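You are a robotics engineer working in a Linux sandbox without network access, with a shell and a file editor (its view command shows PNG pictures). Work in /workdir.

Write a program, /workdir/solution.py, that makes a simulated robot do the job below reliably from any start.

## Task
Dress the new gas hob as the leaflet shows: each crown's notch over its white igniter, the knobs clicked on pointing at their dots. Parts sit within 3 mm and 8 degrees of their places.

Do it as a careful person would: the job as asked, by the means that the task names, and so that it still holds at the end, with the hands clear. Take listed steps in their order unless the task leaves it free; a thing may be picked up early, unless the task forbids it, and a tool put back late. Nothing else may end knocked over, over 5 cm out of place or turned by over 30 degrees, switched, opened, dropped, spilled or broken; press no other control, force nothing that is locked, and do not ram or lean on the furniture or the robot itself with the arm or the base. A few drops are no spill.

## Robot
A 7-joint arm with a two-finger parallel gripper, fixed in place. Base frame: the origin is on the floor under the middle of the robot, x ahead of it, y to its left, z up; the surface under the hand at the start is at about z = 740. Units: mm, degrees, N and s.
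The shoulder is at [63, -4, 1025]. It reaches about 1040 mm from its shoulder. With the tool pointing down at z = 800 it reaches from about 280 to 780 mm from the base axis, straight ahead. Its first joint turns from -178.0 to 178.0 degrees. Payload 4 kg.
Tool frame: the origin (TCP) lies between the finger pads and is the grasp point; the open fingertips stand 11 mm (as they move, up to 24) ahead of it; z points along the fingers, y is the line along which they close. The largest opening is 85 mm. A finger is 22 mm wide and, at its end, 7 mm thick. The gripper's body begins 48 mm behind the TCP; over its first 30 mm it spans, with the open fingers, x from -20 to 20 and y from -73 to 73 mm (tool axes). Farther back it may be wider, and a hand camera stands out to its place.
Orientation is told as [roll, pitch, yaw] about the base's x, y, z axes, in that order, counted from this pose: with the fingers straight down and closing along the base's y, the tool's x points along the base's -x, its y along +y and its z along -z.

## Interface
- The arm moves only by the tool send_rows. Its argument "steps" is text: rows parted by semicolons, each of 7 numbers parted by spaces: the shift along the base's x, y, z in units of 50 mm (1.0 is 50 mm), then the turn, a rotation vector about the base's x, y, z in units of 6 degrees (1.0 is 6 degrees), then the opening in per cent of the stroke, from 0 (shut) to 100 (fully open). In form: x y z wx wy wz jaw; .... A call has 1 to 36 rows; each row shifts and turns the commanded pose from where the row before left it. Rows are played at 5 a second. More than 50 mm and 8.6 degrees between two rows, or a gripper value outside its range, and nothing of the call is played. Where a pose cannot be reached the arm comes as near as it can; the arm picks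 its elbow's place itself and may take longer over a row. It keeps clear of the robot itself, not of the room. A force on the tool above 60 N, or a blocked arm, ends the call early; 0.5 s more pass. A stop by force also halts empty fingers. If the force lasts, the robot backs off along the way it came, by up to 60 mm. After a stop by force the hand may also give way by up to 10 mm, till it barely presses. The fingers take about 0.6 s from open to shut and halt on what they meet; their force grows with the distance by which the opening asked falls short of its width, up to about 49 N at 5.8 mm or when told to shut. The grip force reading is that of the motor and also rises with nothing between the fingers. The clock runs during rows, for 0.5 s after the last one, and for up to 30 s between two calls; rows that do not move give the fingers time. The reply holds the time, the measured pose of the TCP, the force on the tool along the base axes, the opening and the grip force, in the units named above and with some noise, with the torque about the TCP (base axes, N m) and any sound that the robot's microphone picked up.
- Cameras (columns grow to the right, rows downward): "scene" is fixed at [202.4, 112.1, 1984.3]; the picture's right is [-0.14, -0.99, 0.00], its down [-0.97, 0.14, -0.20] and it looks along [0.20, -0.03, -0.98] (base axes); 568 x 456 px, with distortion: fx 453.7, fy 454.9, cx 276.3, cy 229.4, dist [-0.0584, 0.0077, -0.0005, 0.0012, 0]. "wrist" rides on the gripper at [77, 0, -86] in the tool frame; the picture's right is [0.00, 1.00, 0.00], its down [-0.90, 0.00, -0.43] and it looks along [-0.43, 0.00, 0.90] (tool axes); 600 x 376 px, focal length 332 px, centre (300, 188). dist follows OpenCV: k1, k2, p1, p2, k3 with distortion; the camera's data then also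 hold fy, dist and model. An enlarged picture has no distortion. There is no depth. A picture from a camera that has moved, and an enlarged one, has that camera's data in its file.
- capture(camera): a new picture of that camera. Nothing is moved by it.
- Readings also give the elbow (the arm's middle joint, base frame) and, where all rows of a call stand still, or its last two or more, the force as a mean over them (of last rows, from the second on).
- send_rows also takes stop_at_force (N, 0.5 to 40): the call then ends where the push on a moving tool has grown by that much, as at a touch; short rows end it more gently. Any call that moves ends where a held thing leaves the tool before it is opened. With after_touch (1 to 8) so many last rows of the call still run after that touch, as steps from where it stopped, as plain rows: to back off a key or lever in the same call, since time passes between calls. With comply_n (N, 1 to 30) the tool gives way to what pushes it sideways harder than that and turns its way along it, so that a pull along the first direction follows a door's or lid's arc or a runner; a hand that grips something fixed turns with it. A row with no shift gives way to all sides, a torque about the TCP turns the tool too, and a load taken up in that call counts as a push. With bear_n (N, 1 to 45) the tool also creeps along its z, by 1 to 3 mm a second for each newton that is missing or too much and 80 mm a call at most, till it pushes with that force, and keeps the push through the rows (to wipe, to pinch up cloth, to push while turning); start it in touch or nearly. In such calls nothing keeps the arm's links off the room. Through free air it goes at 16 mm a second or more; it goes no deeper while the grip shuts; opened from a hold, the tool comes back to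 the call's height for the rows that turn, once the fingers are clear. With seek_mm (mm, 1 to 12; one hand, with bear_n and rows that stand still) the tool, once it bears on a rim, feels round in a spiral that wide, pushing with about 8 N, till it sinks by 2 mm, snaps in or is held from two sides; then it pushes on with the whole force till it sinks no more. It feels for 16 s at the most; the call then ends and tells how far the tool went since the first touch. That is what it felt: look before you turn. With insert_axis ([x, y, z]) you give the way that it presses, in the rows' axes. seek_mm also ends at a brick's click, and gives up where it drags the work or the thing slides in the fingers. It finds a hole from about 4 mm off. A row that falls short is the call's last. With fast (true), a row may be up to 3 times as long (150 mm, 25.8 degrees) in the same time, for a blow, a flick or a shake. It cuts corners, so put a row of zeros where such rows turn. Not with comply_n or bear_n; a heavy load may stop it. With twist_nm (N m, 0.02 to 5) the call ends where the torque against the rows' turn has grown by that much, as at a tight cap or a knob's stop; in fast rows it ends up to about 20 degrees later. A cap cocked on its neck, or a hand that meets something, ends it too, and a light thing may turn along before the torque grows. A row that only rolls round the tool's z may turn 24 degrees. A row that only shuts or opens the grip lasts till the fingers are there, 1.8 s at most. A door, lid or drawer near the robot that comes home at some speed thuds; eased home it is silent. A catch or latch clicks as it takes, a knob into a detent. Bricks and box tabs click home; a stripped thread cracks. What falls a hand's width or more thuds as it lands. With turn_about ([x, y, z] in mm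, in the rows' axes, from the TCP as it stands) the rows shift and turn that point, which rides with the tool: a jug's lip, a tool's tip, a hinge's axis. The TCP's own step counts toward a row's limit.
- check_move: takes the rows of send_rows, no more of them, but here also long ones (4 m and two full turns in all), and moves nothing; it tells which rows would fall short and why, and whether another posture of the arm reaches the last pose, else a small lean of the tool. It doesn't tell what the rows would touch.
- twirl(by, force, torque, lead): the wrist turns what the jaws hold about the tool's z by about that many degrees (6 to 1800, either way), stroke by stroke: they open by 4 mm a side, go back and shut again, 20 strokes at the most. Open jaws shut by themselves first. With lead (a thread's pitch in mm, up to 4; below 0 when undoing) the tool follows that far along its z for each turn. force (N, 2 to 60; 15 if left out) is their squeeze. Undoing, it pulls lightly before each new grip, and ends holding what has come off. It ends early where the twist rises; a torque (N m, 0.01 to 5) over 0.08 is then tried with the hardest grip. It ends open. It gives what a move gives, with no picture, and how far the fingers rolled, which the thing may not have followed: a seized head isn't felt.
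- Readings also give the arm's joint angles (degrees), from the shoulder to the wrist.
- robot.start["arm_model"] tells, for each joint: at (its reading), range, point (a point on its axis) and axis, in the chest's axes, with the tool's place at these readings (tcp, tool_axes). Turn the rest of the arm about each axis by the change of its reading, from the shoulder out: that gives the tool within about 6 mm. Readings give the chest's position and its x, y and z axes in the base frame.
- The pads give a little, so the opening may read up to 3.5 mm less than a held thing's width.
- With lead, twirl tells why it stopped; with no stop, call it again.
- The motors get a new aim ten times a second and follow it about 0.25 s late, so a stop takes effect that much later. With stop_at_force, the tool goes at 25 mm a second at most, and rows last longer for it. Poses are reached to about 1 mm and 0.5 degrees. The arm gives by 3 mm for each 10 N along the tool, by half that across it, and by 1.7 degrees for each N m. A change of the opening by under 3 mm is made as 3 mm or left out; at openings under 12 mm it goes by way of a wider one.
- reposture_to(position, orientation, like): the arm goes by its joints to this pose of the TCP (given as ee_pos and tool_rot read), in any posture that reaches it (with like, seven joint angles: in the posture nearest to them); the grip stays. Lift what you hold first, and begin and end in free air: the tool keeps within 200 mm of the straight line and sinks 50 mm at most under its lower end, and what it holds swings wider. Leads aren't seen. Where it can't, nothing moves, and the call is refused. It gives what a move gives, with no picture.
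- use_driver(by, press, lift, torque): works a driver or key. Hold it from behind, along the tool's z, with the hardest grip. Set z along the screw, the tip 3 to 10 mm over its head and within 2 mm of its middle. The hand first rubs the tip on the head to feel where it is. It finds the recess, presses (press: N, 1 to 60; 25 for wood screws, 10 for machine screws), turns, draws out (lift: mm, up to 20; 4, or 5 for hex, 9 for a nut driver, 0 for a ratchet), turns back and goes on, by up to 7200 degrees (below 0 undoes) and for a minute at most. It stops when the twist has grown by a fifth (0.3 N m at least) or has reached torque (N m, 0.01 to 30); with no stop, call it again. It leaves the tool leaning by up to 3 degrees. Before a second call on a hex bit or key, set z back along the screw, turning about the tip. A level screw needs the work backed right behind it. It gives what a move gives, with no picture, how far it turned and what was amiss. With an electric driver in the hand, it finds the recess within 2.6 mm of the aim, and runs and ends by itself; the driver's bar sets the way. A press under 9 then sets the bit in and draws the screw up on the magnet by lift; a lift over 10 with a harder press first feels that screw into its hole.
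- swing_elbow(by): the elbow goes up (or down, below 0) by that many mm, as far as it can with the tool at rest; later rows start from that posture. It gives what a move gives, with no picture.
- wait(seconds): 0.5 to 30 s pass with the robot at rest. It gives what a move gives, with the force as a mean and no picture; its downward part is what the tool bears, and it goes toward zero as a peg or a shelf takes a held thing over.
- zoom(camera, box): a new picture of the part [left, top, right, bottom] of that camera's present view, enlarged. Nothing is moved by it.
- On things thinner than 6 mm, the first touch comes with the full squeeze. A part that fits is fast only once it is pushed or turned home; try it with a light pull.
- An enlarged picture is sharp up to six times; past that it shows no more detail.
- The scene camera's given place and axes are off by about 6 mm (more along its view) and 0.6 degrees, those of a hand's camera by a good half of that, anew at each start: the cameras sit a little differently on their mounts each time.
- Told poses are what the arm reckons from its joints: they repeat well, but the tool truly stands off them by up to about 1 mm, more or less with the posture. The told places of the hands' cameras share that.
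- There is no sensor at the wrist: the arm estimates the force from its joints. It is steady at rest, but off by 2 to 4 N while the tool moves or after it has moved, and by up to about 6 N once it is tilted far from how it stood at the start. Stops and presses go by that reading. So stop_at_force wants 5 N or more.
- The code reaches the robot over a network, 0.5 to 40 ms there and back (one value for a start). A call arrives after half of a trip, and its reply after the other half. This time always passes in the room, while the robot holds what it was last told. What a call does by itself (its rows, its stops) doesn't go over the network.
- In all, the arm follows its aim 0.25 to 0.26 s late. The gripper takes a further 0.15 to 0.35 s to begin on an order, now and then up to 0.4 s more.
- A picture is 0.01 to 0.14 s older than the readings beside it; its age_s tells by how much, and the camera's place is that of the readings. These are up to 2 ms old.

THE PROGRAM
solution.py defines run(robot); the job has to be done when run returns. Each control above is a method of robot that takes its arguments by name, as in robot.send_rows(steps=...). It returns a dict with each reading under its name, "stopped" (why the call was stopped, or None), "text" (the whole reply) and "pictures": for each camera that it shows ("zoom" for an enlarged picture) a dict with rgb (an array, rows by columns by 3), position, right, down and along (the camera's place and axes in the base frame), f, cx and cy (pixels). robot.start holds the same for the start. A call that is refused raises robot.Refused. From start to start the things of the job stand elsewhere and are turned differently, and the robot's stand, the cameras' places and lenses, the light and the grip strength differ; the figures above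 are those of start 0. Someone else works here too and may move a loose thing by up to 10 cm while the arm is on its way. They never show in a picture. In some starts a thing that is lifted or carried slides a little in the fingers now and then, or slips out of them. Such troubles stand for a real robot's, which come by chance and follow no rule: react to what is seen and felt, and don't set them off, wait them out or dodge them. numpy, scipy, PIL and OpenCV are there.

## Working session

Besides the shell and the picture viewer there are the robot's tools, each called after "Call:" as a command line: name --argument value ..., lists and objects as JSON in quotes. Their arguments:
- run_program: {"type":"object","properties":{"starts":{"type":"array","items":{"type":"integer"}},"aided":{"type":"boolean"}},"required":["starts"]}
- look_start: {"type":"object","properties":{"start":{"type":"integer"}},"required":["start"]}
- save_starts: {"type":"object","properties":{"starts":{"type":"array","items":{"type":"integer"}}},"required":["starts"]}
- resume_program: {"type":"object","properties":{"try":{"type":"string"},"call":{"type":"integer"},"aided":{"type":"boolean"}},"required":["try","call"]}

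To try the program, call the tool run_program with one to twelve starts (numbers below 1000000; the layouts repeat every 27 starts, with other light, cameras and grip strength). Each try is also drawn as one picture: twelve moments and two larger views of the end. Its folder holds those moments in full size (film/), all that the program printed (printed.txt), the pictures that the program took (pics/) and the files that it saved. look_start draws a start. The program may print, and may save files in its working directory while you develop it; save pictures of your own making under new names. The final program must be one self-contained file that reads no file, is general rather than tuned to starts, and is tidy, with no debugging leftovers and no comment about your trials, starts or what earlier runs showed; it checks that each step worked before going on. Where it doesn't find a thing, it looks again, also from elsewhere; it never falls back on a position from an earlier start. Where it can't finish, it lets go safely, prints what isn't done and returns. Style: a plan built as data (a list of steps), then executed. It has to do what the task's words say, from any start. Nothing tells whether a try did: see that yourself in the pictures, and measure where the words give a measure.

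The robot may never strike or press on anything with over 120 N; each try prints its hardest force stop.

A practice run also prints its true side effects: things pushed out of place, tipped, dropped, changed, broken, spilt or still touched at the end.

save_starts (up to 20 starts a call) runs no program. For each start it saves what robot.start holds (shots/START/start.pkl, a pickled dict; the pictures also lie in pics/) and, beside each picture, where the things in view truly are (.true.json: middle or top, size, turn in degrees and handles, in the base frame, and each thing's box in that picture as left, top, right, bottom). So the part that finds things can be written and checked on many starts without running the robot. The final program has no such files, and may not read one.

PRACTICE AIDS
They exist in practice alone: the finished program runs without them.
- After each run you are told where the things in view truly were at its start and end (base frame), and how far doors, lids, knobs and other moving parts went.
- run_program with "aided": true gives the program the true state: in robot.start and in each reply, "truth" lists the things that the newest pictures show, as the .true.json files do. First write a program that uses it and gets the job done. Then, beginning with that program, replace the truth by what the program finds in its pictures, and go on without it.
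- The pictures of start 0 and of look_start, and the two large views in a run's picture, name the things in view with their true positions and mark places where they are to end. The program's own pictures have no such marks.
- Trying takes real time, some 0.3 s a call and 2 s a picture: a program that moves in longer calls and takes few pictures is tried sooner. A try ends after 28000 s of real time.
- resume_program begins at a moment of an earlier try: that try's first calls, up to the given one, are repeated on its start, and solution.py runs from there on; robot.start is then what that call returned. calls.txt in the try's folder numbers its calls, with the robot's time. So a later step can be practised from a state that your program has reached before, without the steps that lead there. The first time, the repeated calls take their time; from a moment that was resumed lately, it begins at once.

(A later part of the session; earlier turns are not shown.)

```bash
cd /workdir; cat src/d_find.py
```

```text
# ---------------------------------------------------------------- finding things

class TopView:
    """A picture laid onto a level plane, or a window of it, as a field of edge directions."""

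    def __init__(self, picture, z, step, window=None):
        eye = picture.pose[:3, 3]
        if window is None:
            height, width = picture.free.shape
            rays = np.c_[(corners((0, 0, 0), (width, height, 0))[::2, :2] - picture.centre) / picture.f, np.ones(4)]
            rays = rays @ picture.pose[:3, :3].T
            window = eye[:2] + np.clip(rays[:, :2] / np.maximum(-rays[:, 2:], 0.05) * (eye[2] - z), -750, 750)
        self.origin, self.z, self.step = window.min(0), z, step
        columns, rows = np.meshgrid(*(np.arange(0, span, step) for span in np.ptp(window, axis=0) + 3 * step))
        pixels = picture.project(np.dstack([columns + self.origin[0], rows + self.origin[1], np.full(rows.shape, z)]))
        blur = max(0.3, 0.4 * step * picture.f / (eye[2] - z))
        values = sample(cv2.GaussianBlur(picture.log, (0, 0), blur), pixels)
        grey = values.mean(2, keepdims=True)
        values = np.dstack([grey, values - grey])
        dx, dy = (cv2.Sobel(values, cv2.CV_32F, *order) / 4 for order in ((1, 0), (0, 1)))
        seen = cv2.erode(picture.shows(pixels).astype(np.uint8), np.ones((3, 3), np.uint8))
        scale = seen / ((dx * dx + dy * dy).sum(2) + (2 * EDGE_CONTRAST) ** 2)
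        self.field = [(dx * dx - dy * dy).sum(2) * scale, 2 * (dx * dy).sum(2) * scale]

    def match(self, points, tangents):
        """How well these edge points fit at each place, from -1 to 1."""
        half = int(abs(points[:, :2]).max() / self.step) + 2
        cells = np.rint(points[:, :2] / self.step).astype(int) + half
        angle = 2 * np.arctan2(tangents[:, 1], tangents[:, 0])
        total = 0
        for layer, weights in zip(self.field, (np.cos(angle), np.sin(angle))):
            kernel = np.zeros((2 * half + 1, 2 * half + 1), np.float32)
            np.add.at(kernel, (cells[:, 1], cells[:, 0]), -weights / len(points))
            total = total + cv2.filter2D(layer, -1, kernel, borderType=cv2.BORDER_CONSTANT)
        return total

    def spot(self, pattern, least, most, yaws=(0,)):
        """The poses of the best matches of a flat pattern, best first."""
        maps = np.array([self.match(apply(turn(z=yaw), pattern.points), apply(turn(z=yaw), pattern.tangents))
                         for yaw in yaws])
        return [self.place(row, column) @ turn(z=yaws[maps[:, row, column].argmax()])
                for row, column in peaks(maps.max(0), least, most)]

    def place(self, row, column):
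        return shift(*(self.origin + self.step * np.array([column, row])), self.z)


def peaks(score, least, most):
    """Row and column of the highest local maxima, best first."""
    cells = np.argwhere((score > least) & (score == cv2.dilate(score, np.ones((13, 13), np.uint8))))
    return cells[np.argsort(-score[tuple(cells.T)])[:most]]


def settle(pictures, shape, pose, doubt, slacks):
    """Fits a shape's pose; doubt is for shifts along and turns about its own axes."""
    def view(picture):
        return picture, shape, lambda x: inverse(picture.pose) @ pose @ nudge(x)
    x, score, count = fit([view(picture) for picture in pictures], np.maximum(doubt, 1e-3), slacks)
    return pose @ nudge(x), score if count >= 20 else 0.0


def find_hob(picture, plate):
    """The hob's pose, from two of its burners, or None."""
    top = TopView(picture, plate + 10, 1.8)
    rings = {size: top.spot(circles(0, radius + 3, radius - 8), 0.2, 5) for size, radius in CROWN_RADII.items()}
    guesses = []
    for left, right in (("large", "medium"), ("large", "small"), ("small", "medium")):
        for first, second in itertools.product(rings[left], rings[right]):
            way, spacing = (second - first)[:2, 3], BURNERS[right][0] - BURNERS[left][0]
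            pose = ((first + second) / 2 @ turn(z=math.degrees(math.atan2(way[1], way[0])))
                    @ shift(-BURNERS[left][0] - spacing / 2, -BURNERS[left][1], -10))
            if abs(np.linalg.norm(way) / spacing - 1) < 0.07 and abs(wrap(heading(pose) + 90 - azimuth(pose[:3, 3]))) < 80:
                guesses.append(settle([picture], HOB, pose, (8, 8, 15, 0.3, 0.3, 2), (6, 3, 1.5, 0.8)))
    pose, score = max(guesses, key=lambda guess: guess[1], default=(None, 0))
    return shift(*pose[:3, 3]) @ turn(z=heading(pose)) if score > 0.42 else None


def calibrate(pictures, hob, height_doubt):
    """The hob's pose and the wrist camera's true seat, from views of the hob from several sides."""
    def view(picture):
        return picture, HOB, lambda x: inverse(picture.told @ nudge(x[6:])) @ hob @ nudge(x)
    doubt = (6, 6, height_doubt, 0.03, 0.03, 1, 4, 4, 4, 0.5, 0.5, 0.5)
    x, score, _ = fit([view(picture) for picture in pictures], doubt, (5, 3, 2, 1, 0.6, 0.4))
    return hob @ nudge(x), nudge(x[6:]), score


def tones(picture, points):
    """Brightness and warmth (red over blue) at these points, as logarithms; NaN where they are hidden."""
    pixels = picture.project(points)
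    values = np.where(picture.shows(pixels)[..., None], sample(picture.log, pixels), np.nan)
    return values.mean(-1), values[..., 0] - values[..., 2]


def middle(values):
    values = values[np.isfinite(values)]
    return float(np.median(values)) if values.size else 0.0


def find_leaflet(pictures, table):
    """The leaflet's pose, from where its pale front meets the warm table, or None."""
    half, depth, height = LEAFLET
    along, up = np.linspace(-0.95, 0.95, 14) * half, np.linspace(0.02, 0.3, 5)
    rim = np.vstack([np.c_[along, 0 * along, 0 * along]]
                    + [np.c_[side * half + 0 * up, up * depth, up * height] for side in (-1, 1)])
    inward = np.repeat([[0, depth / height, 1], [1, 0, 0], [-1, 0, 0]], [14, 5, 5], axis=0)
    places = np.array(np.meshgrid(np.arange(-420, 420, 7), np.arange(170, 520, 5), 0)).reshape(3, -1).T
    best = (0.0, None)
    for yaw in range(-30, 31, 2):
        gain = 0
        for picture in pictures:
            inside, outside = (tones(picture, apply(table, places[:, None] + apply(turn(z=yaw), rim + side * inward)))
                               for side in (7, -7))
            gain = np.fmax(gain, np.clip(outside[1] - inside[1], 0, 0.2) * (inside[0] > outside[0] - 0.3))
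        gain = gain.mean(1) / 0.2
        if gain.max() > best[0]:
            best = (gain.max(), table @ shift(*places[gain.argmax()]) @ turn(z=yaw))
    return best[1] if best[0] > 0.7 else None


def mark_heading(pictures, kind, pose, trust=0.0):
    """The pose turned to where the edges of a crown's notch or a knob's pointer show, and how clearly they do.

    trust is the head start of the pose's own heading.
    """
    yaws = np.arange(-180, 180, 2)
    poses = [pose @ turn(z=yaw) for yaw in yaws]
    points, ahead = (np.array([apply(each, kind.mark.points + run * kind.mark.tangents) for each in poses])
                     for run in (0, 0.1))
    evidence = trust * np.exp(-(yaws / 8) ** 2)
    for picture in pictures:
        pixels = picture.project(points)
        along = picture.project(ahead) - pixels
        size = max(0.9, 0.4 * picture.f / np.linalg.norm((picture.pose - pose)[:3, 3]))
        along *= size / np.linalg.norm(along, axis=2, keepdims=True)
        steps = [sample(picture.log, pixels + way) - sample(picture.log, pixels - way)
                 for way in (along[..., ::-1] * [1, -1], along)]
        sharp = np.linalg.norm(steps[0], axis=2) - np.linalg.norm(steps[1], axis=2)
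        evidence += (np.tanh(sharp / 0.09) * picture.shows(pixels)).mean(1) / len(pictures)
    return poses[evidence.argmax()], evidence.max()


def leaning_guesses(pictures, kind, near, table):
    """Poses near the given one, at any height and lean, at which all pictures show the kind's top; best first."""
    large, top = kind is SUPPORT, kind.pattern.points[0, 2]
    step, leans = (3, {0: 1, 6: 8, 12: 12, 19: 12}) if large else (1.6, {0: 1, 11: 8, 22: 12, 33: 16, 45: 16})
    window = near[:2, 3] + np.outer([-1, 1], [110 + kind.radius] * 2)
    rays = [picture.pose[:3, 3] - [*near[:2, 3], table + 30] for picture in pictures]
    levels = [[TopView(picture, z, step, window) for picture in pictures] for z in table + top + np.arange(0, 86, 5)]
    attitudes = [turn(*(tilt * axis)) @ turn(z=heading(near) + yaw) @ shift(z=-top)
                 for tilt, count in leans.items() for axis in ring(1, 0, count)
                 for yaw in (range(-20, 21, 4) if large else (0,))]
    guesses = []
    for pose in attitudes:
        edges = apply(pose, kind.pattern.points), kind.pattern.tangents @ pose[:3, :3].T
        flattened = [[values - np.outer(values[:, 2], ray / ray[2]) for values in edges] for ray in rays]
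        for views in levels:
            score = sum(cv2.dilate(view.match(*flat), np.ones((3, 3), np.uint8)) for view, flat in zip(views, flattened))
            for row, column in peaks(score, 0.15 * len(views), 3):
                guesses.append((score[row, column], views[0].place(row, column) @ pose))
    return [pose for _, pose in sorted(guesses, key=lambda guess: -guess[0])]


def apart(first, second):
    return float(np.linalg.norm((first - second)[:3, 3]))


@dataclass(eq=False)
class Part:
    kind: Kind
    pose: np.ndarray
    belief: float = 1.0
    fitted: bool = False

    def overlaps(self, other):
        x, y, z = (self.pose - other.pose)[:3, 3]
        return abs(z) < 25 and math.hypot(x, y) < 0.8 * sum(min(part.kind.radius, 60) for part in (self, other))


class Scene:
    """What is known of the worktop: the hob, the leaflet and the parts."""

    def __init__(self, hob, pictures):
        self.hob, self.parts = hob, []
        self.move_hob(hob)
        self.leaflet = find_leaflet(pictures, self.table)
        band = apply(self.table, [(x, y, 0) for x in range(-440, 441, 20) for y in (215, 245, 275)])
        self.tone = [middle(values) for values in np.hstack([tones(picture, band) for picture in pictures])]

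    def move_hob(self, hob):
        """Takes the hob, and what stands on it, to be at this pose."""
        for part in self.parts:
            if self.over_hob(part.pose):
                part.pose = hob @ inverse(self.hob) @ part.pose
        self.hob, self.table = hob, hob @ shift(z=-PLATE_HEIGHT)
        self.body = Solid.box(hob, (-PLATE_HALF[0], -PLATE_HALF[1], -PLATE_HEIGHT), (*PLATE_HALF, 0))
        self.ground = [self.body, Solid(self.table, [(0, 0, 1)], [0])]

    def solids(self, without=None, on_hob=False):
        """What the hand has to keep off; the hob's body is left out for work on its plate."""
        solids = hob_fittings(self.hob) + [Solid.post(shift(*SHOULDER[:2]), 70, SHOULDER[2] + 60)]
        solids += [] if on_hob else [self.body]
        solids += [] if self.leaflet is None else [leaflet_solid(self.leaflet)]
        return solids + [solid for part in self.parts if part is not without for solid in part.kind.solids(part.pose)]

    def over_hob(self, pose):
        return bool((abs((inverse(self.hob) @ pose)[:2, 3]) < PLATE_HALF).all())

    def level_under(self, pose):
        return (self.hob if self.over_hob(pose) else self.table)[2, 3]

    def lies_flat(self, pose):
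        return lean(pose) < 4 and abs(pose[2, 3] - self.level_under(pose)) < 3

    def known(self, kind):
        """The likeliest parts of this kind, no more than there are."""
        parts = [part for part in self.parts if part.kind is kind]
        return sorted(parts, key=lambda part: (not part.fitted, -part.belief))[:kind.count]

    def loose(self, kind):
        return [part for part in self.known(kind) if not part.fitted]

    def looks_like(self, pictures, kind, pose):
        light, warmth = np.hstack([tones(picture, apply(pose, kind.face)) for picture in pictures])
        return COLOURS[kind.family](middle(light) - self.tone[0], middle(warmth) - self.tone[1])

    def on_worktop(self, pictures, kind, pose):
        """Whether the hob or the table's wood surrounds this place."""
        around = [pose @ shift(*point) for point in ring(min(kind.radius + 12, 60), 0)]
        points = np.array([place[:3, 3] for place in around if not self.over_hob(place)]).reshape(-1, 3)
        warmth = np.hstack([tones(picture, points)[1] for picture in pictures])
        return self.over_hob(pose) or (warmth > self.tone[1] - 0.2).sum() > 0.5 * np.isfinite(warmth).sum()

    def examine(self, pictures, kind, pose, leaning=False):
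        """The part of this kind that lies near the pose, or None."""
        pictures = [picture for picture in pictures if picture.sees(kind, pose) > 0.45]
        if not pictures or not self.looks_like(pictures, kind, pose):
            return None
        doubt = (4, 4, 4 * leaning, 6 * leaning, 6 * leaning, 3 * (kind is SUPPORT))
        pose, belief = settle(pictures, kind.shape, pose, doubt, (3, 1.5, 0.8))
        if belief < (0.55 if kind is SUPPORT else 0.42):
            return None
        if kind.mark:
            pose, evidence = mark_heading(pictures, kind, pose)
            belief = belief + 0.3 if evidence > 0.3 else 0
        return Part(kind, pose, belief) if belief and self.on_worktop(pictures, kind, pose) else None

    def guesses(self, picture, kind, level):
        """Poses at which something with this kind's outline seems to stand on the table or the hob."""
        z, large = kind.pattern.points[0, 2], kind is SUPPORT
        top = TopView(picture, level[2, 3] + z, 3 if large else 1.6)
        for pose in top.spot(kind.pattern, 0.2, 8, range(0, 90, 3) if large else (0,)):
            pose = pose @ shift(z=-z)
            sight = np.linspace(pose[:3, 3], picture.pose[:3, 3], 20)
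            hidden = self.leaflet is not None and leaflet_solid(self.leaflet).clearance(sight) < 0
            burner = min(apart(pose, self.hob @ shift(*at)) for at in BURNERS.values()) < 15
            if self.over_hob(pose) == (level is self.hob) and not hidden and not burner:
                yield pose

    def scan(self, pictures, on_hob=()):
        """Brings the parts that lie flat up to date; the kinds in on_hob are also sought on the hob's plate."""
        found = []
        for kind, level in [(kind, self.table) for kind in KINDS] + [(kind, self.hob) for kind in on_hob]:
            if sum(part.fitted for part in self.known(kind)) == kind.count:
                continue
            tried = []
            for picture in pictures:
                for pose in self.guesses(picture, kind, level):
                    if all(apart(pose, other) > 5 for other in tried):
                        tried.append(pose)
            found += filter(None, (self.examine(pictures, kind, pose) for pose in tried))
        earlier = [part for part in self.parts if not part.fitted and self.lies_flat(part.pose)]
        self.parts = [part for part in self.parts if part not in earlier]
        for part in earlier:
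            part.belief *= 0.5 if any(picture.sees(part.kind, part.pose) > 0.45 for picture in pictures) else 1
        for part in sorted(found + earlier, key=lambda part: -part.belief):
            if part.belief > 0.15 and not any(part.overlaps(other) for other in self.parts):
                self.parts.append(part)
        return [part for part in found if part in self.parts]

    def trace(self, pictures, kind, near):
        """Adds a part that has come to rest near this pose, also if it leans on something."""
        def possible(pose):
            centre = pose @ shift(z=kind.height / 2)
            return (clearance(apply(pose, kind.outline()), self.ground) > -(4 + kind.height / 5)
                    and all(apart(centre, part.pose @ shift(z=part.kind.height / 2)) > 9 for part in self.parts))
        tried = []
        for pose in leaning_guesses(pictures, kind, near, self.table[2, 3]):
            if len(tried) < 16 and all(apart(pose, other) > 6 for other in tried) and possible(pose):
                tried.append(pose)
        found = filter(None, (self.examine(pictures, kind, pose, leaning=True) for pose in tried))
        part = max((part for part in found if possible(part.pose)), key=lambda part: part.belief, default=None)
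        if part:
            note('traced', kind.name, part.pose[:3, 3], heading(part.pose), lean(part.pose), part.belief)
            if self.lies_flat(part.pose):
                part.pose = shift(*part.pose[:2, 3], self.level_under(part.pose)) @ turn(z=heading(part.pose))
            self.parts.append(part)
```

```bash
cd /workdir; cat src/e_arm.py src/f_grip.py
```

```text
# ---------------------------------------------------------------- the arm

SHOULDER = np.array([60.0, 0.0, 1025.0])
UPPER_ARM, FOREARM, HAND = 420.8, 314.4, 309.5
STROKE = 85.3
DOWN = frame(rotation=np.diag([-1.0, 1.0, -1.0]))
CAMERA, CAMERA_LINE = np.array([76.8, 0.0, -86.1]), np.array([-0.429, 0.0, 0.903])


class Trouble(Exception):
    """Something didn't work as planned."""


def attitude(yaw, tilt=0.0):
    """Fingers down, tipped by tilt toward the camera's side."""
    return turn(z=yaw) @ turn(y=tilt) @ DOWN


def azimuth(point):
    return math.degrees(math.atan2(point[1] - SHOULDER[1], point[0] - SHOULDER[0]))


def distance_out(point):
    return math.hypot(point[0] - SHOULDER[0], point[1] - SHOULDER[1])


def twist(tool):
    """The hand's turn away from the middle of its range, where the camera is on the far side."""
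    return wrap(heading(tool @ DOWN) - azimuth(tool[:3, 3]) - 180)


def in_reach(tool, spare=0.0):
    return 255 + spare < math.dist(tool[:3, 3] - HAND * tool[:3, 2], SHOULDER) < 731 - spare


def posture(tool, spare=0.0):
    """Joint angles for this pose with the elbow up, or None if it is out of comfortable reach."""
    if not in_reach(tool, spare) or abs(twist(tool)) > 165 - spare:
        return None
    wrist = tool[:3, 3] - HAND * tool[:3, 2] - SHOULDER
    span = np.linalg.norm(wrist)
    elbow = math.acos((span ** 2 - UPPER_ARM ** 2 - FOREARM ** 2) / (2 * UPPER_ARM * FOREARM))
    rise = math.asin(wrist[2] / span) + math.atan2(FOREARM * math.sin(elbow), UPPER_ARM + FOREARM * math.cos(elbow))
    swing, pitch, elbow = math.degrees(math.atan2(wrist[1], wrist[0])), 90 - math.degrees(rise), math.degrees(elbow)
    hand = (turn(y=-pitch - elbow) @ turn(z=-swing) @ tool @ turn(z=180))[:3, :3]
    roll, bend, spin = np.degrees([math.atan2(hand[1, 2], hand[0, 2]), math.acos(np.clip(hand[2, 2], -1, 1)),
                                   math.atan2(hand[2, 1], -hand[2, 0])])
    if not 12 < bend < 114 - spare / 2 or abs(roll) > 100 or abs(swing) > 150:
        return None
    return [swing, pitch, 0.0, elbow, float(-roll), float(bend), float(-spin)]


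@lru_cache
def hand_points(width):
    """Points on the fingers, the gripper, the camera and the wrist, in the tool frame."""
    def grid(xs, ys, zs):
        return np.array(np.meshgrid(xs, ys, zs)).reshape(3, -1).T
    tip, half = tip_reach(width), width / 2
    side = np.vstack([grid(np.linspace(-11, 11, 5), [half, half + 7], tip - np.array([0, 6, 14, 24, 38])),
                      grid([-7, 0, 7], [half + 15], tip - np.array([7, 16, 26, 38])),
                      grid([-20, -7, 7, 20], [half + 10, half + 21, half + 32], tip - np.array([44, 58, 74])),
                      grid([-20, 0, 20], [0, 20, 40, 62], [-48, -78]),
                      grid([45, 65, 85, 105], [8, 26], [-68, -92, -116])])
    wrist = [ring(radius, z, 12) for radius, z in ((42, -85), (46, -115), (72, -145), (72, -185), (50, -230),
                                                   (55, -280), (55, -330))]
    return np.vstack([side, side * [1, -1, 1], *wrist])


def between(start, goal, share, arc=False):
    """The pose this share of the way along a straight line, or an arc about the shoulder."""
    position = start[:3, 3] + share * (goal[:3, 3] - start[:3, 3])
    spin = 0.0
    if arc:
        swing = azimuth(goal[:3, 3]) - azimuth(start[:3, 3])
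        spin = twist(goal) - twist(start) + swing
        out = distance_out(start[:3, 3]) * (1 - share) + distance_out(goal[:3, 3]) * share
        position[:2] = SHOULDER[:2] + apply(turn(z=azimuth(start[:3, 3]) + share * swing), (out, 0, 0))[:2]
    rest = Rotation.from_matrix((inverse(start) @ turn(z=-spin) @ goal)[:3, :3]).as_rotvec(degrees=True)
    return frame(position, (turn(z=share * spin) @ start @ turn(*(share * rest)))[:3, :3])


def gap(start, goal):
    """The shift and the rotation vector from one pose to another."""
    return (goal[:3, 3] - start[:3, 3],
            Rotation.from_matrix(goal[:3, :3] @ start[:3, :3].T).as_rotvec(degrees=True))


def leg(start, goal, pace, arc=False, ease=True):
    """Poses for the rows of one leg, at most pace mm and 8 degrees apart, easing in and out."""
    marks = [between(start, goal, share, arc) for share in np.linspace(0, 1, 7)]
    steps = [gap(a, b) for a, b in zip(marks, marks[1:])]
    rows = 6 * max(max(np.linalg.norm(move) / pace, np.linalg.norm(spin) / 8) for move, spin in steps)
    if rows < 1e-6:
        return []
    count = math.ceil(rows + (2 if ease and rows > 0.4 else 0))
    speeds = np.minimum(np.minimum(np.arange(count), np.arange(count)[::-1]) + 1, 3) if ease else np.ones(count)
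    return [between(start, goal, share, arc) for share in np.cumsum(speeds) / speeds.sum()]


class Arm:
    def __init__(self, robot):
        self.robot, self.jaw, self.sounds = robot, 100.0, ""
        self.read(robot.start)
        camera = camera_pose(robot.start["pictures"]["wrist"])
        self.bias = shift(*(apply(self.pose, CAMERA) - camera[:3, 3]))      # from the pictures' frame to the readings'
        self.from_camera = inverse(self.bias @ camera) @ self.pose
        self.mount = np.eye(4)      # the wrist camera's true pose in its told one

    def read(self, reply):
        rotation = Rotation.from_euler("xyz", reply["tool_rot"], degrees=True).as_matrix()
        self.state, self.width = reply, reply["grip_width"]
        self.sounds += str(reply.get("heard", ""))
        self.pose = frame(reply["ee_pos"], rotation) @ DOWN

    def play(self, poses, **options):
        """Leads the tool through the poses; returns why it stopped early, if it did."""
        for batch in np.array_split(np.array(poses), math.ceil(len(poses) / 36)):
            steps = [gap(start, goal) for start, goal in zip([self.pose, *batch], batch)]
            rows = [" ".join(f"{value:.4f}" for value in (*move / 50, *spin / 6, self.jaw)) for move, spin in steps]
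            self.read(self.robot.send_rows(steps=";".join(rows), **options))
            if self.state["stopped"]:
                return self.state["stopped"]
            if max(map(np.linalg.norm, gap(self.pose, batch[-1]))) > 8:
                return "it fell short"
        return None

    def line(self, goal, pace=30.0):
        return self.play(leg(self.pose, goal, pace) + [goal])

    def feel(self, goal, force, pace=4.0):
        """Moves straight until the push has grown by force; tells whether it was stopped."""
        return self.play(leg(self.pose, goal, pace, ease=False), stop_at_force=force) is not None

    def seek(self):
        """Feels round on a rim until the held part sinks in."""
        self.play([self.pose] * 3, bear_n=12, seek_mm=3, insert_axis=[0, 0, -1])

    def press(self, travel):
        """Pushes straight down, by at most travel, until something snaps; then eases off."""
        start, resting = self.pose[2, 3], self.state["force"][2]
        for _ in range(12):
            push = self.state["force"][2] - resting
            if "snap" in self.sounds or push > 50 or start - self.pose[2, 3] > travel:
                break
            self.play([shift(z=-2.5 if push < 40 else -1.5) @ self.pose])
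        self.play([shift(z=max(0.1, (self.state["force"][2] - resting) / 3)) @ self.pose])

    def open(self, width):
        self.jaw = float(np.clip(100 * width / STROKE, 0, 100))
        self.play([self.pose])

    def square_up(self):
        """Brings the elbow back up and the wrist into the middle of its range, at the same place."""
        tool, joints = self.pose, self.state["joint angles"]
        if abs(twist(tool)) > 120:
            tool = shift(*tool[:3, 3]) @ attitude(azimuth(tool[:3, 3]) + 180 + math.copysign(100, joints[6]))
        elif abs(joints[2]) < 30:
            return
        like = posture(tool)
        if like is not None:
            angles = Rotation.from_matrix((tool @ DOWN)[:3, :3]).as_euler("xyz", degrees=True)
            try:
                self.read(self.robot.reposture_to(position=tool[:3, 3].tolist(), orientation=angles.tolist(), like=like))
            except self.robot.Refused:
                pass

    def picture(self):
        raw = self.robot.capture(camera="wrist")["pictures"]["wrist"]
        self.pose = self.bias @ camera_pose(raw) @ self.from_camera
        return Picture(raw, self.pose, self.width, self.mount, self.bias)

    def close_up(self, whole, points):
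        """An enlarged picture of these points, which the whole picture from this pose shows."""
        size = np.array(whole.rgb.shape[1::-1], float)
        pixels = np.clip(whole.project(points), 0, size)
        half = size / 2 * np.clip(((np.ptp(pixels, axis=0) + 16) / size).max(), 1 / 5, 1)
        middle = np.clip((pixels.min(0) + pixels.max(0)) / 2, half, size - half)
        reply = self.robot.zoom(camera="wrist", box=[int(round(v)) for v in (*(middle - half), *(middle + half))])
        return Picture(reply["pictures"]["zoom"], self.pose, self.width, self.mount, self.bias)


def camera_over(point, distance, yaw, tilt):
    """The tool pose from which the wrist camera looks at the point."""
    pose = attitude(yaw, tilt)
    return shift(*(np.asarray(point) - apply(pose, CAMERA + distance * CAMERA_LINE))) @ pose


# ---------------------------------------------------------------- choosing grips and ways

RISE = 65.0     # the hand comes down onto a part, and leaves it, over this height
PARKING = [shift(x, y) for x, y in ((205, -95), (-205, -95), (89, 46), (-89, 46))]     # bare spots of the hob
STEEPEST = {"crown": 24, "cap": 48, "bezel": 48, "knob": 8, "support": 48}    # the tilt with which a part is fitted
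OVERTURNED = 55     # a part that leans more than this has to be righted first


@dataclass(eq=False)
class Grip:
    """A way to hold a part: the tool's pose in the part's frame, and a cost for its drawbacks."""
    kind: Kind
    tool: np.ndarray
    handicap: float

    @property
    def opening(self):
        return self.kind.width + (20 if self.kind is SUPPORT else 13)


def top_grips(part, steepest):
    """Grips from a part's top, with no finger on a crown's notch; a tilted pad's low corner just passes the axis."""
    kind = part.kind
    yaws = np.arange(0, 360, 90 if kind is SUPPORT else 10) - (0 if kind.period else heading(part.pose))
    for tilt, yaw in itertools.product(range(0, steepest + 1, 8), yaws):
        angle = math.radians(tilt)
        corner, short = (0, 34) if kind is SUPPORT else (11, min(11 * math.cos(angle), 1.2 / math.tan(angle + 1e-6)))
        tool = (turn(z=yaw) @ shift(short, 0, kind.hold_above) @ attitude(0, tilt)
                @ shift(corner, 0, -tip_reach(kind.width)))
        from_notch = abs(wrap(yaw, 180)) if kind.family == "crown" else 90
        if from_notch > 35:
            yield Grip(kind, tool, tilt / 2 + max(0, 60 - from_notch) / 3)


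def righting_grips(part, level):
    """Grips across an overturned part; the farther the hand leans toward the part's top, the better."""
    kind, tip = part.kind, tip_reach(part.kind.width)
    for yaw, tilt in itertools.product(range(0, 360, 10), (0, 16, 32, 44, 52, 58, 64, 70, -16, -32)):
        tool = shift(*apply(part.pose, (0, 0, kind.waist))) @ attitude(yaw, tilt) @ shift(z=8 - tip)
        lowest = apply(tool, [(-11, 0, tip), (11, 0, tip)])[:, 2].min()
        tool = inverse(part.pose) @ shift(z=max(0, level + 1.5 - lowest)) @ tool
        if abs(tool[2, 1]) < 0.1:
            yield Grip(kind, tool, 3 * lean(tool @ DOWN))


def strain(tool, opening, solids):
    """How awkward it is to bring the hand straight down to this pose; infinite if it can't be done."""
    joints = posture(tool, 8)
    if joints is None or posture(shift(z=RISE) @ tool, 2) is None:
        return math.inf
    hand = apply(tool, hand_points(opening))
    room = clearance(np.vstack([hand, hand + [0, 0, 6], hand + [0, 0, 25]]), solids)
    if room < 1:
        return math.inf
    return abs(joints[4]) / 15 + max(0, 14 - room) ** 2 / 3


def least(options, floor, extra):
    """The option with the lowest cost, and that cost: the sum of a floor and an extra that is slow to reckon."""
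    best = (None, math.inf)
    for low, option in sorted(((floor(option), option) for option in options), key=lambda pair: pair[0]):
        if low >= best[1]:
            break
        best = min(best, (option, low + extra(option)), key=lambda pair: pair[1])
    return best


def turned_copies(pose, period):
    return [pose @ turn(z=yaw) for yaw in np.arange(0, 360, period or 15)]


def leaning_copies(grip, places, leans):
    """The places with the part tipped about the line between the fingers, resting on its lowest point."""
    kind, poses = grip.kind, []
    for angle in (*leans, *np.negative(leans)):
        pose = turn(*(angle * grip.tool[:3, 1])) @ shift(z=-kind.waist)
        pose = shift(z=-apply(pose, kind.outline())[:, 2].min()) @ pose
        poses += [place @ pose for place in places if place[2, :3] @ (pose @ grip.tool)[:3, 2] < -0.25]
    return poses


def best_landing(grip, places, solids):
    """The place at which a part in this grip is most easily and most nearly upright set down, and its cost."""
    return least(places, lambda pose: abs(twist(pose @ grip.tool)) / 12 + 3 * lean(pose),
                 lambda pose: strain(pose @ grip.tool, grip.opening, solids))


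def best_grip(scene, part, grips, places=None):
    """The easiest grip that lifts the part, and sets it down at one of the places if any are given, and its cost."""
    around = scene.solids(part, on_hob=scene.over_hob(part.pose))
    landing = scene.solids(part, on_hob=True)

    def floor(grip):
        tool = part.pose @ grip.tool
        return grip.handicap + abs(twist(tool)) / 12 + 60 * abs(tool[2, 1])

    def extra(grip):
        tool = part.pose @ grip.tool
        hand = apply(tool, hand_points(grip.opening))
        if clearance(hand, scene.ground) < -1 or clearance(hand[hand_points(grip.opening)[:, 2] < -45], scene.ground) < 7:
            return math.inf
        lifting = strain(tool, grip.opening, around)
        return lifting + (best_landing(grip, places, landing)[1] if places is not None and lifting < math.inf else 0)
    return least(grips, floor, extra)


def drawn_in(pose, by):
    """The pose brought nearer to the arm's base, if it is far out."""
    by = np.clip(distance_out(pose[:3, 3]) - 480, 0, by)
    return shift(*apply(turn(z=azimuth(pose[:3, 3])), (-by, 0, 0))) @ pose


def route(start, goal, body, solids, pace):
    """Row poses from start to goal: directly, or else up, across and down, as low and as straight as is clear."""
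    low, awkward = max(start[2, 3], goal[2, 3]), None
    margin = np.clip(min(clearance(apply(pose, body), solids) for pose in (start, goal)) - 1, 8, 16)
    for top, inward in itertools.product([None, *np.arange(low, max(low + 1, 1250), 20)], (0, 120)):
        up, over = (pose if top is None else shift(z=top - pose[2, 3]) @ pose for pose in (start, goal))
        legs = list(itertools.pairwise([up, drawn_in(up, inward), drawn_in(over, inward), over]))
        across = [pose for ends in legs for pose in leg(*ends, 12, arc=True, ease=False)]
        if (all(in_reach(pose, -3) for pose in [up] * (top is not None) + across)
                and all(clearance(apply(pose, body), solids) > margin for pose in across)):
            poses = [*leg(start, up, pace), *[pose for ends in legs for pose in leg(*ends, pace, arc=True)],
                     *leg(over, goal, pace), goal]
            if all(posture(pose) is not None for pose in across[1::3]):
                return poses
            awkward = awkward or poses
    if awkward is None:
        raise Trouble("there is no clear way")
    return awkward


def viewpoint(point, distance, solids, twists=(0, 30, -30, 60, -60), tilts=(25, 33, 41, 49, 57, 15)):
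    """A reachable, free tool pose from which the camera looks at the point, or None."""
    for turned, tilt in itertools.product(twists, tilts):
        tool = camera_over(point, distance, azimuth(point) + 180 + turned, tilt)
        if posture(tool, 6) is not None and clearance(apply(tool, hand_points(STROKE)), solids) > 25:
            return tool
    return None
```

```bash
cd /workdir; cat src/g_job.py
```

```text
# ---------------------------------------------------------------- the job

ATTEMPTS = 8        # for each step of the plan


@dataclass(eq=False)
class Seat:
    """A part's place in the hob's frame, and the height above it at which the part first meets the hob."""
    kind: Kind
    pose: np.ndarray
    mouth: float
    part: Part = None

    def places(self, hob):
        return turned_copies(hob @ self.pose, self.kind.period)


def misfit(kind, place, pose):
    """How far a part is beside and above a place, and by how much it is tipped and turned."""
    miss = inverse(place) @ pose
    return np.hypot(*miss[:2, 3]), miss[2, 3], lean(miss), abs(heading(miss)) if kind.period else 0.0


class Fitter:
    def __init__(self, robot):
        self.arm, self.scene = Arm(robot), None
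        self.held, self.grip = None, None
        self.hold = None        # the held part's pose in the tool frame
        self.seats = []         # those that should be filled by now
        self.vacated = []       # radius and pose of the parts that have been taken off the table
        self.mislaid = []       # parts that are no longer at their last known pose
        self.hob_moved = False

    # ---- moving and looking

    def travel(self, goal):
        arm = self.arm
        body = hand_points(max(arm.width, arm.jaw * STROKE / 100))
        if self.held:
            body = np.vstack([body, apply(self.hold, self.held.kind.outline())])
        solids = self.scene.solids(self.held) + self.scene.ground if self.scene else []
        stopped = arm.play(route(arm.pose, goal, body, solids, 30 if self.held else 46))
        self.check_hold()
        if stopped:
            raise Trouble(f"the arm was stopped on its way ({stopped})")

    def rise(self, height=RISE):
        self.arm.line(shift(z=height) @ self.arm.pose, 20)

    def face(self, point, distance, **choices):
        """Brings the camera over the point; tells whether there is a way to."""
        tool = viewpoint(point, distance, self.scene.solids() if self.scene else [], **choices)
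        if tool is not None:
            self.arm.jaw = 100.0
            self.travel(tool)
            self.arm.square_up()
        return tool is not None

    def look_at(self, point, distance, **choices):
        """A picture of the point from above, in a list that is empty if there is no way to take it."""
        return [self.arm.picture()] if self.face(point, distance, **choices) else []

    def look_round(self, point, distance):
        """Pictures of the point from three sides."""
        return [picture for twists in ((-85, -55, -30), (0,), (85, 55, 30))
                for picture in self.look_at(point, distance, twists=twists, tilts=(10, 0, 25, 33, 41, 49, 57))]

    def overview(self, hob, turned=0):
        """Pictures of the table left of, behind and right of the hob."""
        return [picture for x, y, tilt in ((-380, 130, 28), (0, 300, 38), (430, 70, 25))
                for picture in self.look_at(apply(hob, (x, y, -PLATE_HEIGHT)), 600, twists=(turned, 0),
                                            tilts=(tilt, 36, 44, 52))]

    def touch(self, point):
        """The height at which the shut fingertips meet the surface near this point."""
        arm, tool = self.arm, shift(*point) @ shift(z=tip_reach(0)) @ attitude(azimuth(point) + 180)
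        arm.jaw = 0.0
        self.travel(shift(z=RISE) @ tool)
        arm.line(shift(z=18) @ tool)
        touched = arm.feel(shift(z=-12) @ tool, 7, 2.0)
        height = arm.pose[2, 3] - tip_reach(0) - 0.3
        self.rise(120)
        return height if touched else None

    def locate_hob(self):
        for out, swing in itertools.product((480, 600), (0, 35, -35, 70, -70, 105, -105)):
            for picture in self.look_at(apply(shift(*SHOULDER[:2]) @ turn(z=swing), (out, 0, TABLE)), 600):
                hob = find_hob(picture, TABLE + PLATE_HEIGHT)
                if hob is not None:
                    yield hob

    def survey(self):
        """Finds the hob, the camera's true seat, the leaflet and the loose parts."""
        arm = self.arm
        self.rise(max(0.0, 1120 - arm.pose[2, 3]))
        arm.square_up()
        for hob in self.locate_hob():
            wide = self.overview(hob)
            near = self.look_round(apply(hob, (0, 20, 0)), 350)
            hob, mount, score = calibrate(wide + near, hob, 10)
            if score > 0.4:
                break
        else:
            raise Trouble("the hob is nowhere to be seen")
        height = self.touch(apply(hob, (89, 46, 0)))
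        if height is not None and abs(height - hob[2, 3]) < 4:
            hob, mount, _ = calibrate(wide + near, shift(z=height - hob[2, 3]) @ hob, 0.05)
        note('hob', hob[:3, 3], heading(hob), 'touch', height, 'mount', mount[:3, 3], score)
        arm.mount = mount
        for picture in wide:
            picture.pose = picture.told @ mount
        self.scene = Scene(hob, wide)
        self.scene.scan(wide)
        note('parts', len(self.scene.parts), 'leaflet', self.scene.leaflet is not None)

    def follow_hob(self):
        """Finds the hob anew after it has been moved."""
        scene = self.scene
        for hob in itertools.chain([scene.hob], self.locate_hob()):
            hob = shift(z=scene.hob[2, 3] - hob[2, 3]) @ hob
            pictures = self.look_round(apply(hob, (0, 20, 0)), 420)
            hob, score = settle(pictures, HOB, hob, (6, 6, 0, 0, 0, 1.5), (8, 5, 3, 2, 1, 0.6, 0.4))
            note('follow hob', hob[:3, 3], heading(hob), score)
            if score > 0.35:
                scene.move_hob(hob)
                self.hob_moved = False
                return
        raise Trouble("the hob is nowhere to be seen")

    def search(self, kind):
        """Looks over the table and the hob, from other sides too, until no part of this kind is missing."""
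        scene = self.scene
        for turned in (0, 50, -50):
            if len(scene.known(kind)) < kind.count:
                note('search', kind.name)
                scene.scan(self.overview(scene.hob, turned) + self.look_at(scene.hob[:3, 3], 480), [kind])

    def sight(self, kind, pose, doubt, slacks, marked=True):
        """Measures a part that is near this pose; returns its pose, the fit's score and the whole picture."""
        whole = self.arm.picture()
        close = self.arm.close_up(whole, apply(pose, kind.outline() * [1.25, 1.25, 1]))
        pose, score = settle([close], kind.shape, pose, (*doubt, 3 * (kind is SUPPORT)), slacks)
        if kind.mark and marked:
            pose, evidence = mark_heading([close], kind, pose, 0.3 if self.held else 0.1)
            note('   mark', evidence)
            pose, _ = settle([close], kind.mark, pose, (0, 0, 0, 0, 0, 2), (0.5, 0.25))
            score *= evidence > 0.3
        return pose, score, whole

    def hob_in(self, picture, *others):
        """The hob's pose as this picture shows it, which takes out the arm's own small errors."""
        for kind, pose in [(part.kind, part.pose) for part in self.scene.parts if part.fitted] + list(others):
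            for lump in kind.lumps():
                picture.hide(apply(pose, lump))
        below = frame(picture.tool[:3, 3] * [1, 1, 0] + [0, 0, self.scene.hob[2, 3]])

        def place(x):
            return inverse(picture.pose) @ below @ nudge([*x[:3], 0, 0, x[3]]) @ inverse(below) @ self.scene.hob
        x, score, count = fit([(picture, HOB, place)], (0.8, 0.8, 0.3, 0.15), (1.2, 0.7, 0.4))
        note('   hob_in', x, score, count)
        if score < 0.2 and count > 100:
            self.hob_moved = True
            raise Trouble("the hob isn't where it was")
        return picture.pose @ place(x) if score > 0.4 and count > 40 else self.scene.hob

    # ---- taking a part

    def mislay(self, part, how="has to be found again"):
        """Notes that a part has to be found again; returns that as a trouble."""
        self.scene.parts = [other for other in self.scene.parts if other is not part]
        self.mislaid.append(part)
        return Trouble(f"the {part.kind.name} {how}")

    def check_hold(self):
        if self.held and self.arm.width < self.held.kind.width - 4.5:
            part, self.held = self.held, None
            part.pose = self.arm.pose @ self.hold
            note('slip', part.pose[:3, 3])
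            raise self.mislay(part, "slipped out of the fingers")

    def spare_places(self, part, handy=False):
        """Free places for a part: on the hob's bare plate, or where a part of its size has lain.

        Handy ones are elsewhere than it lies now, and within easy reach.
        """
        scene, kind = self.scene, part.kind
        places = [pose for radius, pose in self.vacated if radius > kind.radius - 15]
        places += [] if kind is SUPPORT or self.hob_moved else [scene.hob @ place for place in PARKING]
        if handy:
            places = [place for place in places
                      if 300 < distance_out(place[:3, 3]) < 640 and apart(place, part.pose) > 40]
        return [copy for place in places for copy in turned_copies(place, kind is SUPPORT and 90)
                if clearance(apply(place, kind.outline()), scene.solids(part, scene.over_hob(place))) > 5]

    def choose(self, seat, parts):
        """The part to take and its grip, and whether it can go straight to its seat in that grip."""
        scene, options = self.scene, []
        for part in parts:
            if lean(part.pose) > OVERTURNED:
                ways = [(righting_grips(part, scene.level_under(part.pose)), None, False)]
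            else:
                ways = [(top_grips(part, STEEPEST[seat.kind.family]), seat.places(scene.hob), True),
                        (top_grips(part, 48), self.spare_places(part, handy=True), False)]
            untidy = scene.over_hob(part.pose) or not scene.lies_flat(part.pose)
            for grips, places, direct in ways:
                grip, cost = best_grip(scene, part, grips, places)
                if grip:
                    options.append(((not untidy, not direct, cost), part, grip, direct))
                    break
        if not options:
            raise Trouble(f"no {seat.kind.name} is to be seen where it can be gripped")
        cost, *choice = min(options, key=lambda option: option[0])
        note('choose', seat.kind.name, choice[0].pose[:3, 3], heading(choice[0].pose), round(heading(choice[1].tool @ DOWN)), round(lean(choice[0].pose @ choice[1].tool @ DOWN)), choice[2], cost[2])
        return choice

    def confirm(self, part):
        """Looks at a loose part and its neighbours; returns those of its kind that are there."""
        scene = self.scene
        found = [other for picture in self.look_at(part.pose[:3, 3], 300)
                 for other in scene.scan([picture], [part.kind] * scene.over_hob(part.pose))]
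        if not scene.lies_flat(part.pose):
            return [part]
        found = [other for other in found if other.kind is part.kind and other.overlaps(part)]
        if not found:
            raise self.mislay(part, "is no longer where it was")
        return found

    def aim(self, part):
        """Measures the part that the open hand is over."""
        doubt = (3, 3, 0.5, 0, 0) if self.scene.lies_flat(part.pose) else (3, 3, 1, 1, 1)
        pose, score, _ = self.sight(part.kind, part.pose, doubt, (3, 1.5, 0.8, 0.4))
        note('pick sight', pose[:3, 3], heading(pose), score)
        if score < 0.45 or apart(pose, part.pose) > 8:
            raise self.mislay(part, "is no longer where it was")
        turned, part.pose = abs(wrap(heading(pose) - heading(part.pose))), pose
        if turned > 20:
            raise Trouble(f"the {part.kind.name} lies turned otherwise")

    def pick(self, part, grip):
        arm, kind = self.arm, part.kind
        arm.jaw = 100 * grip.opening / STROKE
        self.travel(shift(z=RISE) @ part.pose @ grip.tool)
        if lean(part.pose) < OVERTURNED:
            self.aim(part)
        pose = part.pose
        tool = pose @ grip.tool
        arm.line(shift(z=kind.height - kind.hold_above + 16) @ tool)
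        if arm.feel(tool, 8):
            if arm.pose[2, 3] - tool[2, 3] > 3:
                raise self.mislay(part, "is in the way of the fingers, or something else is")
            arm.line(shift(z=0.7) @ arm.pose)
        arm.open(0)
        note('gripped', arm.width, gap(arm.pose, tool))
        if abs(arm.width + 1 - kind.width) > 3:
            arm.open(grip.opening)
            raise self.mislay(part, "wasn't between the fingers")
        self.held, self.grip, self.hold, arm.sounds = part, grip, inverse(arm.pose) @ pose, ""
        self.hold[1, 3] = 0.0
        if self.scene.lies_flat(pose) and not self.scene.over_hob(pose):
            self.vacated.append((kind.radius, pose))
        self.rise(50)
        self.check_hold()

    # ---- setting it down

    def measure_hold(self, landing):
        """Finds how the part sits in the fingers; returns the landing as the same view shows it."""
        kind = self.held.kind
        for doubt, slacks in ((2, (3, 1.5, 0.8, 0.4, 0.25)), (8, (8, 5, 3, 1.5, 0.8, 0.4))):
            pose, score, whole = self.sight(kind, self.arm.pose @ self.hold, [doubt] * 5, slacks)
            note('   hold', gap(self.arm.pose @ self.hold, pose), score)
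            if score > 0.5:
                break
        if score < 0.35:
            self.arm.play([self.arm.pose])
            self.check_hold()
            raise Trouble(f"the {kind.name} can't be made out in the fingers")
        self.hold = inverse(self.arm.pose) @ pose
        return self.hob_in(whole, (kind, pose)) @ inverse(self.scene.hob) @ landing

    def align(self, landing, mouth):
        """Brings the held part just over its landing; returns the tool's pose for setting it down."""
        arm, kind = self.arm, self.held.kind
        for _ in range(4):
            seen = self.measure_hold(landing)
            aside, above, tipped, turned = misfit(kind, seen, arm.pose @ self.hold)
            note('   miss', aside, above, tipped, turned)
            if aside > 25:
                raise Trouble(f"the {kind.name} has come far from its seat")
            if aside < 0.7 and above < mouth + 8 and tipped < 1.2 and turned < 0.6:
                break
            arm.line(shift(z=mouth + 5) @ seen @ inverse(self.hold), 10)
            self.check_hold()
        return seen @ inverse(self.hold)

    def insert(self, seat):
        """Lowers the held part into its seat; a part that stays on the rim is lifted and tried again."""
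        arm, scene, kind = self.arm, self.scene, seat.kind
        landing, _ = best_landing(self.grip, seat.places(scene.hob), scene.solids(self.held, on_hob=True))
        self.travel(shift(z=seat.mouth + 22) @ landing @ inverse(self.hold))
        for trial in range(4):
            arm.feel(shift(z=-6) @ self.align(landing, seat.mouth), 12, 3)
            if trial % 2:
                arm.seek()
            self.check_hold()
            aside, above, tipped, turned = misfit(kind, self.measure_hold(landing), arm.pose @ self.hold)
            note('lowered', aside, above, tipped, turned, arm.state['force'], arm.sounds)
            sunk = above + 0.8 * kind.radius * math.radians(tipped) < seat.mouth - 2
            tips_down = scene.body.clearance(apply(arm.pose, hand_points(arm.width))) < 1
            if turned < 3.5 and (sunk and aside < 2.2 or tips_down and aside < 1.2):
                self.held.pose = landing
                return
            self.rise(seat.mouth + 8)
            self.check_hold()
        raise Trouble(f"the {kind.name} doesn't go into its seat")

    def let_go(self):
        part, self.held = self.held, None
        self.arm.open(part.kind.width + 13)
        self.rise()

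    def put_aside(self, handy=False):
        """Puts the held part down on a spare place, or failing that right where it is.

        An overturned part is set down as nearly upright as the hand can, so that it topples the rest of the way.
        """
        arm, scene, part = self.arm, self.scene, self.held
        places, solids = self.spare_places(part, handy), scene.solids(part, on_hob=True)
        if lean(part.pose) > OVERTURNED:
            leans = (0, 15, 30, 90, 180) if part.kind is KNOB else (30, 40, 48, 54, 60, 66, 72, 180)
            places, solids = leaning_copies(self.grip, places, leans), solids + scene.ground
        landing, _ = best_landing(self.grip, places, solids)
        note('aside', landing is not None and (landing[:3, 3].round().tolist(), round(lean(landing)), round(lean(landing @ self.grip.tool @ DOWN))).__repr__())
        if landing is not None:
            self.travel(shift(z=22) @ landing @ inverse(self.hold))
        arm.feel(shift(z=-200 if landing is None else -37) @ arm.pose, 8)
        self.check_hold()
        part.pose = arm.pose @ self.hold if landing is None else landing
        self.let_go()
        if not scene.lies_flat(part.pose):
            self.mislay(part)

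    def click_on(self, knob):
        """Presses the held knob home; if it slides in the fingers instead, the shut fingertips finish the push."""
        arm = self.arm
        arm.press(3.5)
        self.let_go()
        if "snap" not in arm.sounds:
            top = shift(*knob.pose[:3, 3]) @ shift(z=KNOB.height + tip_reach(0)) @ attitude(heading(arm.pose @ DOWN))
            arm.open(0)
            arm.line(shift(z=12) @ top)
            arm.feel(shift(z=-5) @ top, 8, 2)
            arm.press(6)
            arm.jaw = 100.0
            self.rise()
        if "snap" not in arm.sounds:
            raise Trouble("the knob doesn't click on")

    def inspect(self, part):
        """Whether a part sits well in its seat, as seen from where the hand is."""
        pose, score, whole = self.sight(part.kind, part.pose, [2] * 5, (3, 1.5, 0.8, 0.4), marked=part.kind is KNOB)
        seen = self.hob_in(whole, (part.kind, pose)) @ inverse(self.scene.hob) @ part.pose
        aside, above, tipped, turned = misfit(part.kind, seen, pose)
        note('PLACED' if not part.fitted else 'REVIEWED', part.kind.name, aside, above, tipped, turned, score, self.arm.sounds)
        return score > 0.35 and aside < 2.8 and above < 3.5 and tipped < 3.5 and turned < 7

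    def sits_well(self, part):
        """Looks at a part in its seat; a doubt has to be borne out from another side."""
        return self.inspect(part) or any(self.face(part.pose[:3, 3], 220, twists=twists) and self.inspect(part)
                                         for twists in ((60, 30, 0), (-60, -30)))

    # ---- the steps

    def take(self, seat):
        """Picks up a part for the seat, by way of a spare place if it needs a new grip."""
        self.search(seat.kind)
        for _ in range(5):
            part, _, _ = self.choose(seat, self.scene.loose(seat.kind))
            part, grip, direct = self.choose(seat, self.confirm(part))
            self.pick(part, grip)
            if direct:
                return part
            self.put_aside(handy=True)
            self.recover()
        raise Trouble(f"no grip brings the {seat.kind.name} to its seat")

    def fill(self, seat):
        part = self.take(seat)
        self.insert(seat)
        if seat.kind is KNOB:
            self.click_on(part)
        else:
            self.let_go()
        if not self.sits_well(part):
            raise self.mislay(part, "doesn't sit well")
        part.fitted, seat.part = True, part

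    def review(self, near=None):
        """Checks the fitted parts that show, or those near a pose; a part that is out of its seat is due again."""
        for seat in reversed(self.seats):
            part = seat.part
            if part is None or near is not None and apart(part.pose, near) > 200:
                continue
            covered = any(other is not part and other.kind is not SUPPORT and other.overlaps(part)
                          and other.pose[2, 3] > part.pose[2, 3] for other in self.scene.parts)
            if not covered and self.face(part.pose[:3, 3], 220) and not self.sits_well(part):
                part.fitted, seat.part = False, None
                print(self.mislay(part, "is out of its seat"))

    def recover(self):
        """Frees the hand, finds the mislaid parts, and checks what they may have fallen on."""
        scene = self.scene
        if self.held:
            self.put_aside()
        if self.hob_moved:
            self.follow_hob()
        while self.mislaid:
            part = self.mislaid.pop()
            kind, (x, y) = part.kind, part.pose[:2, 3]
            if len(scene.known(kind)) < kind.count:
                pictures = self.look_round((x, y, scene.level_under(part.pose)), 420 if kind is SUPPORT else 320)
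                if pictures:
                    scene.trace(pictures, kind, part.pose)
                    scene.scan(pictures)
            self.review(part.pose)

    def fit(self, *seats):
        """Fills these seats, and before them any earlier one that has come empty."""
        self.seats += [seat for seat in seats if seat not in self.seats]
        while empty := [seat for seat in self.seats if seat.part is None]:
            self.fill(empty[0])

    def check_all(self):
        self.review()
        self.recover()
        self.fit()

    def persist(self, action, arguments):
        """Does a step of the plan; after a trouble it sets things right and tries again."""
        for _ in range(ATTEMPTS):
            try:
                self.recover()
                return action(self, *arguments)
            except (Trouble, self.arm.robot.Refused) as trouble:
                print(f"{trouble}; trying again")
                note('TROUBLE', trouble)
                self.rise(40)
        raise Trouble(f"a step hasn't worked in {ATTEMPTS} attempts")

    def withdraw(self):
        """Sets down anything still held and lifts the hand clear."""
        try:
            if self.held:
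                self.put_aside()
            if self.scene:
                self.face(self.scene.hob[:3, 3], 450)
        except (Trouble, self.arm.robot.Refused):
            if self.held:
                self.arm.feel(shift(z=-200) @ self.arm.pose, 8)
                self.let_go()
            self.rise()


def make_plan():
    """The steps in the leaflet's order: what each is for, its action and the action's arguments."""
    burners, spindles = BURNERS.items(), SPINDLES.items()
    seats = [
        *[(f"set the {size} crown on its burner, notch over the igniter", Seat(CROWNS[size], shift(*at, 1), 9))
          for size, at in burners],
        *[(f"lay the {size} cap on its crown", Seat(CAPS[size], shift(*at, 13.7), 6)) for size, at in burners],
        *[(f"lay a bezel round the {side} spindle", Seat(BEZEL, shift(*at, 0), 7)) for side, at in spindles],
        *[(f"click a knob onto the {side} spindle, pointing at its dot", Seat(KNOB, shift(*at, 9), 12))
          for side, at in spindles],
        *[(f"stand a pan support over the {size} burner", Seat(SUPPORT, shift(*at, 0), 6)) for size, at in burners],
    ]
    return [("find the hob and its parts", Fitter.survey, ()),
            *[(text, Fitter.fit, (seat,)) for text, seat in seats],
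            ("check the finished hob", Fitter.check_all, ())]


def run(robot):
    fitter, plan = Fitter(robot), make_plan()
    for number, (_, action, arguments) in enumerate(plan):
        try:
            fitter.persist(action, arguments)
        except (Trouble, robot.Refused) as trouble:
            print(f"Stopped: {trouble}. Not done:")
            for later, (text, _, seats) in enumerate(plan):
                if later >= number or any(seat.part is None for seat in seats):
                    print(f"- {text}")
            break
    else:
        print("The hob is dressed.")
    fitter.withdraw()
```

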